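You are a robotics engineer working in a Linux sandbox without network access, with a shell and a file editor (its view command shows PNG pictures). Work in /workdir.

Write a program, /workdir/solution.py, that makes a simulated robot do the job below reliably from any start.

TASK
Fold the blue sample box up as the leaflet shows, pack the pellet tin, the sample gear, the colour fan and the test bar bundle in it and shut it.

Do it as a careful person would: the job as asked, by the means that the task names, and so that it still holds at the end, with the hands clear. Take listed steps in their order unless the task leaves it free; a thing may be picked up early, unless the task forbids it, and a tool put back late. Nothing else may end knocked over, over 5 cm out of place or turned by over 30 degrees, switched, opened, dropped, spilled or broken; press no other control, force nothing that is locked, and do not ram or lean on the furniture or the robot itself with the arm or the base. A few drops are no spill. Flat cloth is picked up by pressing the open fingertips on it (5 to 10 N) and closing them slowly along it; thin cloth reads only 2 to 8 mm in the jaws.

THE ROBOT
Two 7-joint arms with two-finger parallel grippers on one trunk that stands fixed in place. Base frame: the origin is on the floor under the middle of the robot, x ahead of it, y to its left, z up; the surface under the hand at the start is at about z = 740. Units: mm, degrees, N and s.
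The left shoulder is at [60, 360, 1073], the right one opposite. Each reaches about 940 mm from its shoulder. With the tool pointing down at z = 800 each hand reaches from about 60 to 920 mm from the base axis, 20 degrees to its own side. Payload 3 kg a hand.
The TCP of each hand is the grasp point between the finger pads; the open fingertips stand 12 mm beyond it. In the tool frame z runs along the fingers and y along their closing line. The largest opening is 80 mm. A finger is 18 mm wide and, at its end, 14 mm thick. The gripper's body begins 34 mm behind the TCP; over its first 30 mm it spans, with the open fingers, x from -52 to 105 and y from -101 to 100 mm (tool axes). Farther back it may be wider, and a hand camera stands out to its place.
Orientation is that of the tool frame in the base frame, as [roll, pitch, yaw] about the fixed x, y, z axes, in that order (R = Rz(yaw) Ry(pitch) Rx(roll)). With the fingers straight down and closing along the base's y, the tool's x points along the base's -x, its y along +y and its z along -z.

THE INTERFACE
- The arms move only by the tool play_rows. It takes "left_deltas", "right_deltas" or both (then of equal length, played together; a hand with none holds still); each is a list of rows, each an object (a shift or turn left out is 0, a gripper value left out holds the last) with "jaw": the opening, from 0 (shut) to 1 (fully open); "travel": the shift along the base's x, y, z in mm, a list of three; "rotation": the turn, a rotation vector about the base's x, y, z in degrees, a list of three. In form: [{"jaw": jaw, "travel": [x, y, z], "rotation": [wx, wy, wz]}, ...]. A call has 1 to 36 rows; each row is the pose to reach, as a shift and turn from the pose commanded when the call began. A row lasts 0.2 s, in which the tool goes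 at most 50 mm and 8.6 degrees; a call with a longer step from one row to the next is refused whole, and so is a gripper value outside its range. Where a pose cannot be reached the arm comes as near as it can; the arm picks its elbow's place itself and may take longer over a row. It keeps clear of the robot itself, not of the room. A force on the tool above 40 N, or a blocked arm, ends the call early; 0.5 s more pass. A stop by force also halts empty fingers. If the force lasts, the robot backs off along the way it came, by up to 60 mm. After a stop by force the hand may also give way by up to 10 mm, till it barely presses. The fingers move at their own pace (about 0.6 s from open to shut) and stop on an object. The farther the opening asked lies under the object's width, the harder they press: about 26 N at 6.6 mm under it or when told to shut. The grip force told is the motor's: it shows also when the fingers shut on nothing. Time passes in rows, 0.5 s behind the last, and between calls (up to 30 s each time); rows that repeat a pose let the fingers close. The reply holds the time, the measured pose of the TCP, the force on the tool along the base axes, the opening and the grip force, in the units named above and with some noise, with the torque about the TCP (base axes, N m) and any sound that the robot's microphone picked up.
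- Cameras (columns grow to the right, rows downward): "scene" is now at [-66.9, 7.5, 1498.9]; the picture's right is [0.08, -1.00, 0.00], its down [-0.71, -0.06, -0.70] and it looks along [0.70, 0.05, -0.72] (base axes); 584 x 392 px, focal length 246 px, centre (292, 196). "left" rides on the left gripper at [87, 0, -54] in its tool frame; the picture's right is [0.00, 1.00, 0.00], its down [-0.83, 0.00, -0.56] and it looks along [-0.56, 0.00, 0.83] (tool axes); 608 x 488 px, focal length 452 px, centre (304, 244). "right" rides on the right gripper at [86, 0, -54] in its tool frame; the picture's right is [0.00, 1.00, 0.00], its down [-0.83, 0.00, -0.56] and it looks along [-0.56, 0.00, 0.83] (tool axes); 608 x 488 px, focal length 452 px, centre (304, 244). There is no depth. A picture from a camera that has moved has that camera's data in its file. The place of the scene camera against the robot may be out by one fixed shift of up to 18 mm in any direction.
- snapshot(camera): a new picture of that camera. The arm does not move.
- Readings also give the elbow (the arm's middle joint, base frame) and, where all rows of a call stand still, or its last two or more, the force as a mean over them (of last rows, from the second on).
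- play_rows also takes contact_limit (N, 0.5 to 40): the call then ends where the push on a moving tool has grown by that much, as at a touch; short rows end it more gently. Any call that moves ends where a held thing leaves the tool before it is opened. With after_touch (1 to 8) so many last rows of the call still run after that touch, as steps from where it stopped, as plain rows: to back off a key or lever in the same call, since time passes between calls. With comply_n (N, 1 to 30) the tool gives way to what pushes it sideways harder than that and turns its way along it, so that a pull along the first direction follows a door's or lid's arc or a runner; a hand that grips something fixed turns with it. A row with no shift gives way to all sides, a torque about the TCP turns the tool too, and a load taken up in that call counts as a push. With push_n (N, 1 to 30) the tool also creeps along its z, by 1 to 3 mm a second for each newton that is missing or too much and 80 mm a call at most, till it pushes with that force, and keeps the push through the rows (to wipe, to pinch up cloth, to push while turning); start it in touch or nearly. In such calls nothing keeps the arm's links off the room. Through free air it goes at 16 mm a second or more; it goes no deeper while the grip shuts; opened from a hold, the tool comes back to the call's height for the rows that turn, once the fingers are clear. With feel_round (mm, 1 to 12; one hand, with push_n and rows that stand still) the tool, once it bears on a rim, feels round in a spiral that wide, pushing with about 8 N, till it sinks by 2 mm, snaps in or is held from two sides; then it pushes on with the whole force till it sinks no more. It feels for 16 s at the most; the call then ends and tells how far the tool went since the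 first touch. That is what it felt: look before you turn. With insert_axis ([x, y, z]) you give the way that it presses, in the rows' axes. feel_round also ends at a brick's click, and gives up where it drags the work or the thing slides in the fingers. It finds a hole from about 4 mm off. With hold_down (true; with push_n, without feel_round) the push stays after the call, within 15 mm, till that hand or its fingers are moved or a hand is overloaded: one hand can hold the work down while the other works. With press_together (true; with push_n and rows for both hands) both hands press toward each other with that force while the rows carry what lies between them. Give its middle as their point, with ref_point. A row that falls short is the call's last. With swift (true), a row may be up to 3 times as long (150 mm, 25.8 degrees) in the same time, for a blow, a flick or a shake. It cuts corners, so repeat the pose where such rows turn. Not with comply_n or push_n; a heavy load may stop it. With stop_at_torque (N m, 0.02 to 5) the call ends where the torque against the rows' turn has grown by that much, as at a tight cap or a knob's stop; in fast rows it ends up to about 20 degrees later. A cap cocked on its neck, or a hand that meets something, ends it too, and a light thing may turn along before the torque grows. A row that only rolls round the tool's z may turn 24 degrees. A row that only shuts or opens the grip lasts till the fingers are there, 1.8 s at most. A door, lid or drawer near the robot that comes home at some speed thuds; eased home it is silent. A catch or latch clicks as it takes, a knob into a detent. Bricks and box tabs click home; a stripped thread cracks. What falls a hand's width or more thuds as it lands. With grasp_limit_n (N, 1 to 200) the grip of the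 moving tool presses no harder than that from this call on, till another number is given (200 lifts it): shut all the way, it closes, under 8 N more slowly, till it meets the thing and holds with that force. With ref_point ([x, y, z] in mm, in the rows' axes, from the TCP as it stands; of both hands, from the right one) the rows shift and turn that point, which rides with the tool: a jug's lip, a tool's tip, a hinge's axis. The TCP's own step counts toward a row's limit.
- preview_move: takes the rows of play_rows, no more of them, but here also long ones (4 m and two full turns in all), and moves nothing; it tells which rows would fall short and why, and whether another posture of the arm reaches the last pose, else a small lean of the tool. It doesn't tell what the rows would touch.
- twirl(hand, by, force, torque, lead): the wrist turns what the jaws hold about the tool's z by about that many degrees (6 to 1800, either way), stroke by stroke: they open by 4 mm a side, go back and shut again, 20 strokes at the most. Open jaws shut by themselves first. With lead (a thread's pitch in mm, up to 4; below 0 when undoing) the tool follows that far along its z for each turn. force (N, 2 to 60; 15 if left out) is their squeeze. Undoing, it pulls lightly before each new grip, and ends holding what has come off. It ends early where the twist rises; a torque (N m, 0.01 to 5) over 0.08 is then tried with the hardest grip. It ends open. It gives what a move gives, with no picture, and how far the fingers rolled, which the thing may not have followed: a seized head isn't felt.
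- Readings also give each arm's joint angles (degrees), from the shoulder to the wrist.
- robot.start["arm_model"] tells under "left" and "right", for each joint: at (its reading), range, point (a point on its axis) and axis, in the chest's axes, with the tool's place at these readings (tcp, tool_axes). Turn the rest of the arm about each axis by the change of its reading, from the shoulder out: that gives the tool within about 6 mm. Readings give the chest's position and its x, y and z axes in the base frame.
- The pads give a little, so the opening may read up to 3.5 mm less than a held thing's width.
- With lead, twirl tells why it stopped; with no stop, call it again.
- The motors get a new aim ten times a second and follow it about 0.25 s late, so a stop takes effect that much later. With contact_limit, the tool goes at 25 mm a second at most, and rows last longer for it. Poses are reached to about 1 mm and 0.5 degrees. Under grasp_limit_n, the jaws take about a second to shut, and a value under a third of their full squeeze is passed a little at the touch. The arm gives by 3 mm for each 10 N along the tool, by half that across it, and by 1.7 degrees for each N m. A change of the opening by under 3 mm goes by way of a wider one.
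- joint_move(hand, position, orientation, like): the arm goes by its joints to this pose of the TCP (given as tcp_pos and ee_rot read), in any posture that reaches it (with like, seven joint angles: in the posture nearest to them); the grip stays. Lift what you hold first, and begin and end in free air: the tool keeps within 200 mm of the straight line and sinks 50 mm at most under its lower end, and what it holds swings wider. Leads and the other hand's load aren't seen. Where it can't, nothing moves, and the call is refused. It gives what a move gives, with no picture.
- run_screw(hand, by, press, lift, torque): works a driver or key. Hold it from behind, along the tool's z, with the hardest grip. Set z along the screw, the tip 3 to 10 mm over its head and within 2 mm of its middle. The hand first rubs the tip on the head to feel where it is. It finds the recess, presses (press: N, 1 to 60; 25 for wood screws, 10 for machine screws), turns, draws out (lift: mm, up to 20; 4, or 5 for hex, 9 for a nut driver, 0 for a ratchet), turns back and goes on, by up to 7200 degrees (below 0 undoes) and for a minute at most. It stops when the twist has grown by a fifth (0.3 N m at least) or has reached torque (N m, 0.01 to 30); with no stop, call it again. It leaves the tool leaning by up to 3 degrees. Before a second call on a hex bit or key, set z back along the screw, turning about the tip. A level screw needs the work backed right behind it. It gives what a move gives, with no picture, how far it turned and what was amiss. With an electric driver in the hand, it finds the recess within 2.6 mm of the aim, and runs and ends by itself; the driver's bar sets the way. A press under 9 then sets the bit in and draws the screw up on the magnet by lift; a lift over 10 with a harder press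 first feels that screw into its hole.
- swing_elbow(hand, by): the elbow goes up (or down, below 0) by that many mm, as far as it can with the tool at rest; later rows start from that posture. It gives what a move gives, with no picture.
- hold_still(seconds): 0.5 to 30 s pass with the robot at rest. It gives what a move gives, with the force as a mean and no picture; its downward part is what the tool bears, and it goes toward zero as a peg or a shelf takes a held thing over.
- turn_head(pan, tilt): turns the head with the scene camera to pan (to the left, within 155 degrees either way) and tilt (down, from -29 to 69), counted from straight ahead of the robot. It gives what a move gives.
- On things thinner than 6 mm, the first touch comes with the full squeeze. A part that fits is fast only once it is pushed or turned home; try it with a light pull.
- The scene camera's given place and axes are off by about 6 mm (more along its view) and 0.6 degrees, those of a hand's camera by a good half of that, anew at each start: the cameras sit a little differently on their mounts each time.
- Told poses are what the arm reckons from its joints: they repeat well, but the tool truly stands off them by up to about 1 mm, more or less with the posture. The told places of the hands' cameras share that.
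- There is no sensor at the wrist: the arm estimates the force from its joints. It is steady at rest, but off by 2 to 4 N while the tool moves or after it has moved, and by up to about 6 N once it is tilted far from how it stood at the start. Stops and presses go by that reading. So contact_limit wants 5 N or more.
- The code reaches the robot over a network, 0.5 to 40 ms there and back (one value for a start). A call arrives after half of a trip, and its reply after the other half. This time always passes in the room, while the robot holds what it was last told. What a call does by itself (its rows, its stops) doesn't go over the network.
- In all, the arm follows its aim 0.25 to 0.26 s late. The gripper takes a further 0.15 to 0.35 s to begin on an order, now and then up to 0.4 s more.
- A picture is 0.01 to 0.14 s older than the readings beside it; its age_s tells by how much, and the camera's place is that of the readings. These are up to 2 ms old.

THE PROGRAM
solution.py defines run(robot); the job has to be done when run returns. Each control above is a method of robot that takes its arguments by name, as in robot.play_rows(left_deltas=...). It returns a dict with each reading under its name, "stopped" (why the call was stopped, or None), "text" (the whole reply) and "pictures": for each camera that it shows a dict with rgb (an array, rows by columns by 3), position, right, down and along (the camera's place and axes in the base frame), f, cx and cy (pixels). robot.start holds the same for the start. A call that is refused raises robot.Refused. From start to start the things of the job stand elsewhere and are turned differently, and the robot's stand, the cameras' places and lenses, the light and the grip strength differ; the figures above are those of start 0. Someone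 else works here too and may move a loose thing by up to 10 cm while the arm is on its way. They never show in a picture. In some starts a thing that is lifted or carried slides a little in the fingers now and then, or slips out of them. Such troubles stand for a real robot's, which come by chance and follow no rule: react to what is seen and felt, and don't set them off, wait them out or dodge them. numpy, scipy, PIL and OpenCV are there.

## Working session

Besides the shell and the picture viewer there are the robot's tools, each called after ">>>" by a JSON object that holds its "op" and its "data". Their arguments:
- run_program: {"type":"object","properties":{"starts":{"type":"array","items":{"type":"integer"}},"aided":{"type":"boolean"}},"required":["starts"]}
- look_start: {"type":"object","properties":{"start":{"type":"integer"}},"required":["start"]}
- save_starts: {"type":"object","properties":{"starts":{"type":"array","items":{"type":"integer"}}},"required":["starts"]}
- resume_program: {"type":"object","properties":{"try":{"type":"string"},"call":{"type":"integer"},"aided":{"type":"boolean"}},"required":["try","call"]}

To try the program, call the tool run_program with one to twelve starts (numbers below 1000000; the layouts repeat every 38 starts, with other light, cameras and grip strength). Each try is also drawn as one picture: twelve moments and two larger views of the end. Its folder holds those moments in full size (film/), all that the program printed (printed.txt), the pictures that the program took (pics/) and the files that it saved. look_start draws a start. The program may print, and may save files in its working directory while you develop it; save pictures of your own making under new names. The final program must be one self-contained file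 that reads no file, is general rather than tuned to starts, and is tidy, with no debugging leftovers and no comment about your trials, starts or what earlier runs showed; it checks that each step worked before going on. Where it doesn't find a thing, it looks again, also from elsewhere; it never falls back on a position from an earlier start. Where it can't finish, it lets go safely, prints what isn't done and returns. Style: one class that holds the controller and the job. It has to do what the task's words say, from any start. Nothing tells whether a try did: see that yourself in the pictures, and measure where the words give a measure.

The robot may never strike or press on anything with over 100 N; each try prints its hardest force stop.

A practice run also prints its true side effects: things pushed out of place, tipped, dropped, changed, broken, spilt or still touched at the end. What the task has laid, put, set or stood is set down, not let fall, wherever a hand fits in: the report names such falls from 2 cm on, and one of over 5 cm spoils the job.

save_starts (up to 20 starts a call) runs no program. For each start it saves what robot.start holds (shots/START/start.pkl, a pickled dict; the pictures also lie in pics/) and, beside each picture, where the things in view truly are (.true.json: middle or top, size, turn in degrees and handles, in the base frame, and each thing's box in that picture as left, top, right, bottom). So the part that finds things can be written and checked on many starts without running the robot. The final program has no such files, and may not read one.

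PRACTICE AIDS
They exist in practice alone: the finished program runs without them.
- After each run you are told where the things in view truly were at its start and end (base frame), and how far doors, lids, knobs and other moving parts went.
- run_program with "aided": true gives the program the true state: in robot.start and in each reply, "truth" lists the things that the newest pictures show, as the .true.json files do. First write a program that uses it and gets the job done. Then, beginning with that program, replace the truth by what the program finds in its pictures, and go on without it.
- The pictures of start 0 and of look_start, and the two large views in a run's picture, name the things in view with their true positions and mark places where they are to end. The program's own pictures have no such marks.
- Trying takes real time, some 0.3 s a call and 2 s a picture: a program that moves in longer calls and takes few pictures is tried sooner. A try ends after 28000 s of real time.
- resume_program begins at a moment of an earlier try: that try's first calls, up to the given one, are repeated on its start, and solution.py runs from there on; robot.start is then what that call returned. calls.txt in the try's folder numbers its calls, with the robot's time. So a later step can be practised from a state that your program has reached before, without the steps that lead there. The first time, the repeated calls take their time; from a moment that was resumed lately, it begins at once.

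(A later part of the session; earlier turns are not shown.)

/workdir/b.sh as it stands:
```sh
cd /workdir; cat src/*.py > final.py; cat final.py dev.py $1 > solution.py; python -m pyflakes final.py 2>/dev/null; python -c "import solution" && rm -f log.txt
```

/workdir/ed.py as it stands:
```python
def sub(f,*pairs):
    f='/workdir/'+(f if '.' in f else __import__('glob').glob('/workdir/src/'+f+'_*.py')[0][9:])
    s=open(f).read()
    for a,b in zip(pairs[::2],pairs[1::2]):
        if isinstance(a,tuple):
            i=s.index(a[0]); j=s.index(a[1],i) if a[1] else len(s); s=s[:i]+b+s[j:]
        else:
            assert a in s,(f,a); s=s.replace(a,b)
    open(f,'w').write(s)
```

```bash
cd /workdir && sed -n 900,1130p final.py
```

```text
        self.go("right", outer(-85, 45, 36), speed=120)
        self.go("right", *starmap(outer, [(-58, 49, 35, 0), (-38, 60, 35, 20), (-18, 65, 35, 44), (-2, 66, 33, 48),
                                          (10, 65, 32, 48), (26, 65, 34, 39)]), speed=30)
        self.go("right", *starmap(inner, [(-1.5, 38, 30, 42), (-1.5, 38, 20, 44), (-1.5, 37, 12, 42), (-2, 34, 3, 38),
                                          (-2, 22, 0, 36, 3), (-2.5, 14, -2, 30, 3), (-2.5, 14, -2, 26, 3)]),
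                speed=12, dwell=1)
        self.go("left", (self.tip("left") + 3.5 * UP,), speed=25)
        for _ in range(5):
            self.go("right", *[(*inner(-2, 14 + lean / 5, lean, 9, 3)[:2], 0) for lean in (1, 4, 7)], dwell=2)
            self.go("right", *[(*inner(-1.5, z, 0, 9, 3)[:2], 0) for z in (14, 8)], speed=12, dwell=1)
            gap = self.read("right", "gripper_width") + 4
            self.go("right", inner(-2.5, 14, -2, gap, 3), speed=25, dwell=2)
            if gap < 15:
                self.go("right", inner(-2.5, -3, 0, gap, 3), speed=12, dwell=2)
            if self.clicks:
                break
        self.go("right", inner(-8.6, 18, 0, 24, 5), speed=25, dwell=3)
        self.go("right", inner(-8.6, 80, 0, 24, 5))
        self.angles.update(zip(ROLLED + ("far side", "near side"), LOCKED + (92, 92)))

    def fold_back(self):
        """Tilts the box by its front wall till the other hand can take the flat flap, then swings the lid upright."""
        def wall(tilt, gap, height=22.0):
            return turn(tilt) @ [-50, 5, height] - [0, 88, 0], turn(tilt) @ stance(0, -12), gap

        def flap(tilt, raised, gap, radius=232.0):
            tip = turn(tilt) @ [25, 174.5 + radius * cos(raised), 1.5 + radius * sin(raised)] - [0, 88, 0]
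            return tip, stance(0, 0, 88 - tilt - raised), gap

        start = self.lid_elevation() - 3
        self.hop({"left": flap(25, start, 70, 285), "right": wall(0, 30, 65)})
        self.go("right", wall(0, 30), speed=60)
        self.go("right", wall(0, 0), dwell=3)
        self.go("right", *[wall(tilt, 0) for tilt in np.linspace(0, 25, 11)])
        self.go("left", flap(25, start, 70), speed=60)
        self.go("left", flap(25, start, 0), dwell=3)
        lowering = np.linspace((25, start), (0, 40), 16)
        self.move({"left": [flap(tilt, raised, 0, 233) for tilt, raised in lowering],
                   "right": [wall(tilt, 0) for tilt, _ in lowering]})
        self.go("left", *[flap(0, raised, 0) for raised in range(45, 96, 5)], speed=80, dwell=3)
        self.go("left", *[flap(0, raised, 0) for raised in range(80, 30, -9)], speed=120)
        self.move({"left": [flap(0, 35, 50)], "right": [wall(0, 30)]}, dwell=3)
        self.move({"left": [flap(0, 35, 50, 290)], "right": [wall(0, 30, 70)]})
        self.angles["back wall"] = 30

    def hold_side(self, other):
        self.hold("right", (-91.5, -15, 52), stance(0, -15), 80, (0, 0, -22), other)

    def lay_back(self):
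        """Presses the lid, which has sprung back, down to the table that backs it while its wings are folded."""
        def at(raised, radius=115.0):
            return np.array([35, 86.5 + radius * cos(raised), 2 + radius * sin(raised)]), stance(-90, 0, -raised / 2), 0

        self.hold_side(at(55, 200))
        self.go("left", *map(at, range(50, 5, -10)), speed=60)
        self.go("left", at(0), speed=15)
        self.wait(12)

    def raise_lid(self):
        """Swings the lid up by its flap, keeps it there to set the back wall, and lets it back for the packing."""
        def at(raised, gap, pull=0.0, depth=22.0):
            axes = stance(0, 0, 22 - 0.77 * raised)
            flap = np.array([35, 86.5 + (214.2 + pull) * cos(raised), 1.5 + (214.2 + pull) * sin(raised)])
            return flap - depth * axes[:, 2], axes, gap

        start = self.lid_elevation()
        self.hold_side(at(start, 44, 0, 60))
        self.go("left", at(start, 44), speed=60)
        self.go("left", at(start, 0), dwell=3)
        self.go("left", *[at(raised, 0, 2) for raised in np.linspace(start, 90, 13)[1:]], speed=80)
        self.go("left", at(94, 0, 1), speed=40)
        self.wait(10)
        self.go("left", *[at(raised, 0, 1) for raised in np.linspace(85, 40, 7)], speed=80)
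        self.go("left", at(40, 40), dwell=3)
        self.go("left", at(40, 40, 0, 80))
        self.angles["back wall"] = 38

    # Shutting

    def lid_elevation(self):
        """The angle of the lid's front edge over the table, seen from the foot of the back wall."""
        _, v, z = shape(self.angles)["lid"][:, 1].mean(0)
        return np.degrees(np.arctan2(z - 1.5, v - 86.5))

    def is_shut(self):
        return self.angles["back wall"] + self.angles["lid"] > 174

    def tip_lid(self):
        """Pushes the open lid over the top from behind and opens the fingers across its crease."""
        def under(radius, raised, lean):
            axes = stance(-90, 0, lean)
            return [0, 86.5 + radius * cos(raised), 2 + radius * sin(raised)] - foremost(axes, [0, -1, 0]), axes, 0

        def behind(shut, up, yaw, lean, gap=0.0):
            axes = stance(yaw, 0, lean)
            touch = [0, 86.5 - up * sin(shut) + 1.5 * cos(shut), 52.7 + up * cos(shut) + 1.5 * sin(shut)]
            return touch - foremost(axes, [0, -cos(shut), -sin(shut)], gap) * [0, 1, 1], axes, gap

        low = np.clip(self.lid_elevation() - 15, 18, 75)
        self.hold("right", (0, -85, 51), stance(90, 0, -35), 80, (0, 4, -18))
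        self.go("left", under(310, max(low, 45), 30), under(290, low, 42))
        self.go("left", *[under(185, raised, 46) for raised in np.linspace(low, 88, 6)],
                behind(10, 115, -90, 50), speed=80)
        self.go("left", *[behind(20, 96, yaw, 52) for yaw in (-90, -60, -30, 0)], behind(20, 98, 0, 54, 80), speed=40)

    def shut(self):
        """Closes the lid with the left fingers astride its crease while the right ones guide the flap in."""
        def astride(shut, v=90.0, lift=0.0):
            axes = stance(0, 0, 90 - shut + np.degrees(np.arcsin((12.7 * sin(shut) + 1.5) / 80)))
            return np.array([0, v, 40 + lift]) - 40 * axes[:, 1], axes, 80

        def before(v, z):
            axes = stance(90, 0, -35)
            return [0, v, z] - foremost(axes, [0, 1, 0]), axes, 80

        def on_flap(shut, bent, down=33.0):
            return before(88.5 - 163 * sin(shut) - down * sin(shut + bent) + 1.5 * cos(shut + bent),
                          52.7 + 163 * cos(shut) + down * cos(shut + bent) + 1.5 * sin(shut + bent))

        loose = min(40, self.angles["flap"] - 15)
        if self.angles["back wall"] + self.angles["lid"] < 115:
            self.tip_lid()
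        else:
            self.go("left", astride(45, 190, 90))
        if self.angles["lid"] > 20:
            self.go("left", astride(45, 145), astride(45, 135, -11), astride(45, 96, -9), speed=30)
        self.go("left", astride(45, 92), speed=30)
        self.hop({"right": before(-150, 46)}, 70)
        self.go("left", *map(astride, (55, 64, 72)), speed=15)
        self.go("right", before(-84, 46), speed=25)
        self.go("right", before(-92, 46), before(-118, 50), before(-118, 112 - 0.65 * loose),
                on_flap(72, loose, 36), speed=40)
        self.go("right", *[on_flap(72, bent) for bent in np.linspace(loose, 100, 5)[1:]], speed=15)
        self.move({"left": [astride(79)], "right": [on_flap(76, 98, 30)]}, speed=15)
        self.go("left", astride(84), speed=15)
        self.go("right", ([0, -125, 75],), speed=60)
        for shut in (88, 91, 94):
            self.go("left", astride(shut), speed=15)
        self.wait(15)
        self.go("left", astride(94, 93, 6), astride(94, 98, 20), astride(94, 104, 50), speed=20)
        self.angles.update({"back wall": 88, "lid": 93, "flap": 86})
        self.wait(5)

    # The job

    def steps(self):
        """Each step's name, its action, the creases that it changes and the test of its success."""
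        def creasing(name, action, *creases, flexed=()):
            return name, action, creases + flexed, lambda: self.finished and all(
                self.angles[crease] >= ENOUGH[crease] for crease in creases)

        return [
            ("moving the blank", self.stage, (), self.staged),
            creasing("folding the near side", self.fold_near_side, "near side",
                     flexed=("near front ear", "near back ear")),
            creasing("folding the far side", self.fold_far_side, "far side", flexed=("far front ear", "far back ear")),
            creasing("folding the front ears", partial(self.fold_ears, -1), "far front ear", "near front ear"),
            creasing("folding the back ears", partial(self.fold_ears, 1), "far back ear", "near back ear"),
            ("raising the front wall", self.raise_front, ("front wall",), lambda: self.rolled() > 38),
            ("locking the front wall", self.lock_front, ("front wall",), self.locked),
            ("folding the back wall", self.fold_back, ("back wall",), lambda: self.lid_elevation() > 15),
            ("laying the lid back", self.lay_back, ("back wall",), lambda: self.lid_elevation() < 8),
            creasing("folding the near wing", self.fold_near_wing, "near wing"),
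            creasing("folding the far wing", self.fold_far_wing, "far wing"),
            creasing("folding the flap", self.fold_flap, "flap"),
            creasing("raising the lid", self.raise_lid, "back wall"),
            *[(f"packing the {name}", partial(self.pack, name), (), partial(self.packed, name)) for name in ITEMS],
            ("packing what is missing", self.repack, (), lambda: all(map(self.inside, ITEMS))),
            ("shutting the lid", self.shut, ("lid",), self.is_shut),
        ]

    def attempt(self, action):
        """Runs an action; if it is cut short, frees the hands so that it can be tried again."""
        try:
            action()
            self.finished = True
        except (RuntimeError, self.robot.Refused) as trouble:
            self.finished = False
            self.recover(trouble)

    def recover(self, trouble):
        print("Interrupted:", trouble)
        for remedy, hand in product((self.unload, self.regain_reach), HANDS):
            with suppress(RuntimeError):
                remedy(hand)

    def regain_reach(self, hand):
        tip = lifted(self.tip(hand), 28)
        excess = self.excess(hand, tip, turn(z=-self.pose[2]) @ self.aim[hand][1])
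        if excess.any():
            self.go(hand, (tip,), (tip - excess,), speed=60)

    def unload(self, hand):
        """Opens a hand that grips something; a sample goes back to where it was taken from first."""
        width = self.read(hand, "gripper_width")
        gripping = width > self.gap[hand] + 1 and abs(self.read(hand, "gripper_force")) > 4
        if hand == self.carrier:
            self.carrier, (name, tip, axes) = None, self.origin
            if width < 6:
                self.items[name][:2] = self.measured(hand)[0][:2]
            else:
                with suppress(RuntimeError):
                    self.hop({hand: (tip + 25 * UP, axes, 0)}, 240)
                    self.go(hand, (tip,), contact_limit=10)
        if gripping:
            self.let_go(hand)

    def work(self):
        steps = self.steps()
        try:
            self.survey()
            while steps:
                name, action, creases, done = steps[0]
                for _ in range(5):
                    if done():
                        break
                    if not name.startswith("packing"):
                        self.make_room()
                    self.attempt(action)
                    self.look(*creases)
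                if not done():
                    raise RuntimeError(f"{name} didn't work")
                steps.pop(0)
            print("The box is folded, packed and shut.")
        except (RuntimeError, self.robot.Refused) as trouble:
            print(f"Stopped: {trouble}. Not done: {', '.join(step[0] for step in steps)}.")
        self.attempt(partial(self.stand_by, *HANDS))


def run(robot):
    BoxPacker(robot).work()
```

```bash
cd /workdir && cat sum.sh; grep -n -i -B3 -A6 "didn't meet" runs/088_start123/log.txt | cut -c1-260 | head -40; echo ----; grep -n -i -B3 -A4 "40 N" runs/088_start124/log.txt | cut -c1-260 | head -40
```

```text
# ./sum.sh 062 : troubles + last look + final truth
for d in /workdir/runs/$1*; do echo "== ${d##*/}"; grep -v '^    ' $d/log.txt | grep -vE "^LOOK|^SURVEY|^  table|^  edge|joint_move|^PICK|^PUT|handgap|click, click|^  > .*stopped in row" | cut -c1-${2:-130} | uniq | head -14; grep LOOK $d/log.txt | awk '{for(i=1;i<=NF;i++) if($i~/^q[01]/) q=substr($i,4); printf "%s:%s%s/%s ",$2,substr($4,1,1),substr($5,1,1),q} END{print ""}' | sed 's/:[0-9]b*/:/g'; grep LOOK $d/log.txt | tail -1 | sed 's/.*q[01]...//'; done; date
88-    100 176s l[147.3,7.9,3.7]F[4,0,2]g0 box 0.9,2.4,0.1
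89-    101 177s l[144.8,7.7,3.7]F[3,1,3]g0 box 0.9,2.4,0.1
90-    102 178s l[142.1,7.6,3.7]F[3,1,3]g0 box 0.9,2.4,0.1
91:Interrupted: the finger didn't meet the card's edge
92-    103 179s r[-39.4,-14.5,6.0]F[1,-0,1]g80 box 0.9,2.4,0.1
93-    104 184s l[0.2,289.5,230.2]F[1,-0,0]g80 r[-0.0,-149.9,229.7]F[-2,-1,-0]g80 box 0.8,2.4,0.1
94-LOOK 107 184s far side far front ear far back ear 594.4,5.7,4.2 box 0.8,2.3,0.2 q0.87 NS=96/92 NFE=-29/-28 NBE=-31/-31
95-    108 191s l[140.5,7.9,7.5]F[-1,-1,0]g0 r[-40.3,-15.2,11.0]F[0,-1,0]g80 box 0.9,2.4,0.1
96-    109 193s r[-39.6,-15.0,5.7]F[2,-1,19]g80 box 1.0,2.4,0.2
97-    110 194s r[-39.6,-15.0,5.6]F[-2,-1,26]g80 box 1.0,2.4,0.2
----
118-    134 303s l[-20.2,45.5,15.4]F[1,1,1]g0 r[49.6,-216.6,6.7]F[-1,-0,1]g0 box -0.7,1.2,0.0
119-    135 304s l[-20.0,46.3,8.1]F[-0,-2,12]g0 box -0.5,1.2,0.0
120-    136 305s l[-20.2,46.1,7.1]F[-2,-1,21]g0 box -0.5,1.2,0.0
121:  > 137 stopped in row 5 (right hand): the force on the tool passed its limit at 40 N (the readings are from after the stop); the commanded pose is now the measured one
122-    137 307s r[49.7,-216.6,0.4]F[-3,-2,2]g3 box -0.4,1.3,0.2
123:Interrupted: stopped in row 5 (right hand): the force on the tool passed its limit at 40 N (the readings are from after the stop); the commanded pose is now the measured one
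124-    138 312s l[0.0,289.3,227.7]F[0,-0,0]g80 r[-0.5,-149.8,229.6]F[-1,0,-2]g80 box -0.2,1.3,0.1
125-LOOK 141 312s front wall 508.0,14.0,3.8 box -0.8,1.1,0.1 q0.78 NS=90/86 FS=88/85 NFE=89/93 FFE=98/92 NBE=90/94 FBE=95/94
126-    142 318s l[-20.2,46.8,15.6]F[0,1,1]g0 r[50.2,-217.2,7.1]F[-2,-0,1]g0 box -0.9,1.1,0.1
127-    143 320s l[-20.4,45.7,8.3]F[-0,-1,12]g0 box -0.9,1.0,0.1
128-    144 321s l[-20.7,45.7,7.2]F[-1,-1,21]g0 box -0.9,1.1,0.1
129:  > 145 stopped in row 6 (right hand): the force on the tool passed its limit at 40 N (the readings are from after the stop); the commanded pose is now the measured one
130-    145 323s r[50.6,-216.9,0.7]F[0,0,1]g0 box -0.3,1.2,-0.1
131:Interrupted: stopped in row 6 (right hand): the force on the tool passed its limit at 40 N (the readings are from after the stop); the commanded pose is now the measured one
132-    146 328s l[-0.9,289.4,228.0]F[-0,2,2]g80 r[0.5,-150.6,229.4]F[-2,1,1]g80 box -0.4,1.1,0.0
133-LOOK 149 328s front wall 508.3,14.1,3.8 box -0.7,1.0,0.0 q0.77 NS=90/86 FS=89/85 NFE=89/93 FFE=98/92 NBE=90/94 FBE=95/94
134-    150 334s l[-20.0,46.7,15.2]F[-0,1,1]g0 r[49.8,-216.1,7.2]F[-3,2,-0]g0 box -0.6,1.1,-0.0
135-    151 336s l[-19.8,45.9,8.5]F[-0,-1,10]g0 box -0.6,1.1,-0.0
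```

```bash
cd /workdir && sed -n 76,112p runs/088_start123/log.txt | cut -c1-200; echo; sed -n 134,150p runs/088_start124/log.txt | cut -c1-200; echo; for d in runs/088*; do echo $d $(grep -A4 -E 'r\[(49|50)\.[0-9],-21[5-7]\.[0-9],[67]\.' $d/log.txt | head -5 | tail -2 | cut -c1-70); done
```

```text
    87 152s l[39.4,11.6,7.2]F[-0,-0,0]g80 box 2.3,3.1,0.4
    88 158s l[0.2,291.0,230.3]F[-0,-1,-0]g80 r[-0.1,-150.0,230.2]F[-1,-0,2]g80 box 2.4,3.0,0.4
   joint_move right [47.5, 13.4, -27.1, 116.5, 8.2, 52.2, -77.7] [-0.2, 12.9, 22.7, 116.7, -6.0, 51.8, -67.9]
LOOK 92 160s near side near front ear near back ear 594.5,5.6,4.2 box 1.0,2.4,0.1 q0.87 NS=96/92 NFE=-29/-28 NBE=-31/-31
    93 167s l[139.8,7.6,7.2]F[-0,-0,0]g0 r[-40.1,-14.7,11.0]F[1,-1,1]g80 box 0.9,2.4,0.1
    94 169s r[-39.4,-14.6,5.8]F[6,-0,18]g80 box 0.9,2.4,0.1
    95 170s r[-39.4,-14.6,5.6]F[-2,-3,26]g80 box 0.9,2.4,0.1
    96 171s l[139.7,7.5,3.3]F[-3,2,5]g0 box 0.9,2.4,0.1
  table 0.3
    97 173s l[157.0,8.3,6.5]F[-2,-0,-1]g0 box 0.9,2.4,0.1
    98 174s l[154.9,8.2,1.3]F[-1,1,0]g0 box 0.9,2.4,0.1
    99 175s l[149.6,8.0,3.7]F[1,1,1]g0 box 0.9,2.4,0.1
    100 176s l[147.3,7.9,3.7]F[4,0,2]g0 box 0.9,2.4,0.1
    101 177s l[144.8,7.7,3.7]F[3,1,3]g0 box 0.9,2.4,0.1
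    102 178s l[142.1,7.6,3.7]F[3,1,3]g0 box 0.9,2.4,0.1
Interrupted: the finger didn't meet the card's edge
    103 179s r[-39.4,-14.5,6.0]F[1,-0,1]g80 box 0.9,2.4,0.1
    104 184s l[0.2,289.5,230.2]F[1,-0,0]g80 r[-0.0,-149.9,229.7]F[-2,-1,-0]g80 box 0.8,2.4,0.1
LOOK 107 184s far side far front ear far back ear 594.4,5.7,4.2 box 0.8,2.3,0.2 q0.87 NS=96/92 NFE=-29/-28 NBE=-31/-31
    108 191s l[140.5,7.9,7.5]F[-1,-1,0]g0 r[-40.3,-15.2,11.0]F[0,-1,0]g80 box 0.9,2.4,0.1
    109 193s r[-39.6,-15.0,5.7]F[2,-1,19]g80 box 1.0,2.4,0.2
    110 194s r[-39.6,-15.0,5.6]F[-2,-1,26]g80 box 1.0,2.4,0.2
    111 196s l[140.6,7.9,3.4]F[-3,1,7]g0 box 1.0,2.4,0.2
  table 0.4
    112 197s l[156.9,8.2,5.7]F[-2,-0,-0]g0 box 1.0,2.4,0.2
    113 198s l[155.1,8.1,1.2]F[-1,-0,1]g0 box 1.0,2.4,0.2
    114 199s l[151.6,9.2,3.3]F[8,-0,1]g0 box 1.0,2.4,0.2
  edge -0.4 box 1.0,2.4,0.2
    115 200s l[150.7,10.4,3.2]F[14,0,3]g0 box -0.2,3.1,0.5
    116 202s l[143.6,11.6,26.5]F[14,1,0]g0 box -0.8,3.4,0.8 FS=27
    117 204s l[156.3,42.6,3.9]F[-2,-1,1]g0 box -0.8,3.4,0.8 FS=7
    118 206s l[144.7,42.8,16.0]F[8,-1,-3]g0 box -0.9,3.5,0.8 FS=24
    119 210s l[66.0,41.0,24.0]F[5,1,18]g0 box -1.0,3.6,0.9 FS=144 FFE=-19 FBE=-19
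    held 3,0,8 -3,-3,25 NS=92 FS=154 NFE=-28 FFE=-55 NBE=-31 FBE=-54
    121 228s l[111.8,42.2,78.8]F[1,-0,-1]g0 box -0.8,4.2,0.9 FS=91 FFE=-28 FBE=-28
    122 229s r[-40.7,-14.2,6.1]F[3,-0,2]g80 box -0.8,4.2,0.8
    123 235s l[0.3,290.0,229.8]F[0,1,0]g80 r[0.3,-150.3,230.7]F[1,-0,0]g80 box -0.9,3.4,0.8

    150 334s l[-20.0,46.7,15.2]F[-0,1,1]g0 r[49.8,-216.1,7.2]F[-3,2,-0]g0 box -0.6,1.1,-0.0
    151 336s l[-19.8,45.9,8.5]F[-0,-1,10]g0 box -0.6,1.1,-0.0
    152 337s l[-20.2,45.7,7.3]F[0,-1,20]g0 box -0.6,1.1,-0.0
    153 338s r[49.5,-216.7,0.6]F[-4,0,6]g0 box -0.6,1.1,-0.0
  table 0.6
    154 340s r[49.8,-216.9,1.7]F[-1,1,-1]g0 box -0.6,1.1,-0.0
    155 341s r[50.1,-208.1,1.5]F[-1,-4,-0]g0 box -0.6,1.2,0.0
    156 342s r[50.9,-207.3,1.5]F[-2,-7,0]g0 box -0.4,1.7,0.2
  edge 1.7 box -0.4,1.7,0.2
    157 343s r[50.9,-207.1,1.3]F[-1,-8,2]g0 box -0.4,1.7,0.2
    158 346s r[50.7,-163.9,73.1]F[-3,-3,2]g0 box -0.6,2.7,0.3 FW=29 WT=23 IW=14
    159 350s r[49.9,-78.3,70.2]F[-0,1,3]g0 box -0.6,2.7,0.3 FW=50 WT=87 IW=9
    160 351s r[49.0,-180.1,101.5]F[-1,0,1]g0 box -0.6,2.7,0.3 FW=23 WT=44 IW=1
    161 356s r[49.2,-78.1,70.3]F[-2,1,1]g0 box -0.3,2.7,0.2 FW=35 WT=99 IW=9
    162 358s r[49.6,-180.6,101.2]F[-3,1,0]g0 box -0.4,2.7,0.2 FW=23 WT=52 IW=1
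    163 359s l[-20.0,46.8,9.1]F[-1,2,6]g0 box -0.4,2.7,0.2
    164 364s l[0.4,289.4,230.6]F[0,1,1]g80 r[-0.2,-149.9,229.7]F[-1,0,-0]g80 box -0.5,2.8,0.3

runs/088_start118 117 284s r[49.7,-215.5,0.3]F[-1,-1,3]g0 box -0.3,0.7,0.1 table 0.3
runs/088_start119 132 296s r[49.3,-215.8,0.7]F[-4,-2,5]g0 box 0.1,-0.2,0.0 table 0.7
runs/088_start120 146 318s r[49.6,-217.2,-0.4]F[-5,-1,6]g0 box -0.6,1.6,-0.0 table -0.4
runs/088_start121 131 303s r[49.4,-217.0,0.4]F[-3,-2,9]g0 box -0.7,0.8,-0.2 table 0.4
runs/088_start122 153 328s r[49.2,-216.6,0.6]F[-4,-1,8]g0 box -0.8,2.2,0.0 table 0.6
runs/088_start123 163 340s r[49.6,-216.0,0.1]F[-3,1,9]g0 box 0.9,2.2,0.1 table 0.1
runs/088_start124 > 137 stopped in row 5 (right hand): the force on the tool passed it 137 307s r[49.7,-216.6,0.4]F[-3,-2,2]g3 box -0.4,1.3,0.2
runs/088_start125 133 304s r[49.4,-216.6,0.9]F[-3,-1,8]g0 box -1.1,0.9,-0.1 table 0.9
runs/088_start126 115 269s r[50.3,-216.9,0.4]F[-0,-1,5]g0 box 0.9,2.0,0.1 table 0.4
runs/088_start130 159 343s r[49.9,-216.4,0.4]F[-3,0,8]g0 box 0.7,-0.4,0.1 table 0.4
runs/088_start134 132 305s r[49.0,-217.1,-0.6]F[-2,-1,5]g0 box -1.8,-0.2,-0.1 table -0.6
runs/088_start138 159 341s r[50.4,-217.1,0.0]F[-0,-0,7]g0 box -0.9,1.1,-0.2 table 0.0
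```

```bash
cd /workdir && python - <<'E'
from ed import sub
sub('b', "- 2.6],), speed=12, dwell=1)", "- 2.6],), speed=6, dwell=1)")
E
./b.sh; cp final.py solution.py; awk 'length>120' solution.py | wc -l; grep -n "speed=6," solution.py; cat ends.py
```

```text
0
291:        self.go(hand, ([*self.tip(hand, True)[:2], level + sag(self.aim[hand][1]) - 2.6],), speed=6, dwell=1)
import sys,glob,cv2,numpy as np
T=[]
for d in sorted(glob.glob(f'runs/{sys.argv[1]}_*')):
    P=sorted(glob.glob(d+'/pics/*_right.png')+glob.glob(d+'/pics/*_right.jpg'))
    ims=[cv2.resize(cv2.imread(p)[110:470,120:490],(185,180),interpolation=cv2.INTER_AREA) for p in P[-2:]]
    im=np.hstack(ims); cv2.putText(im,d.split('start')[1],(4,16),0,0.55,(0,0,255),2); T.append(im)
T+=[T[0]*0]*(-len(T)%4)
cv2.imwrite('pics/m.png',np.vstack([np.hstack(T[i:i+4]) for i in range(0,len(T),4)]))
```

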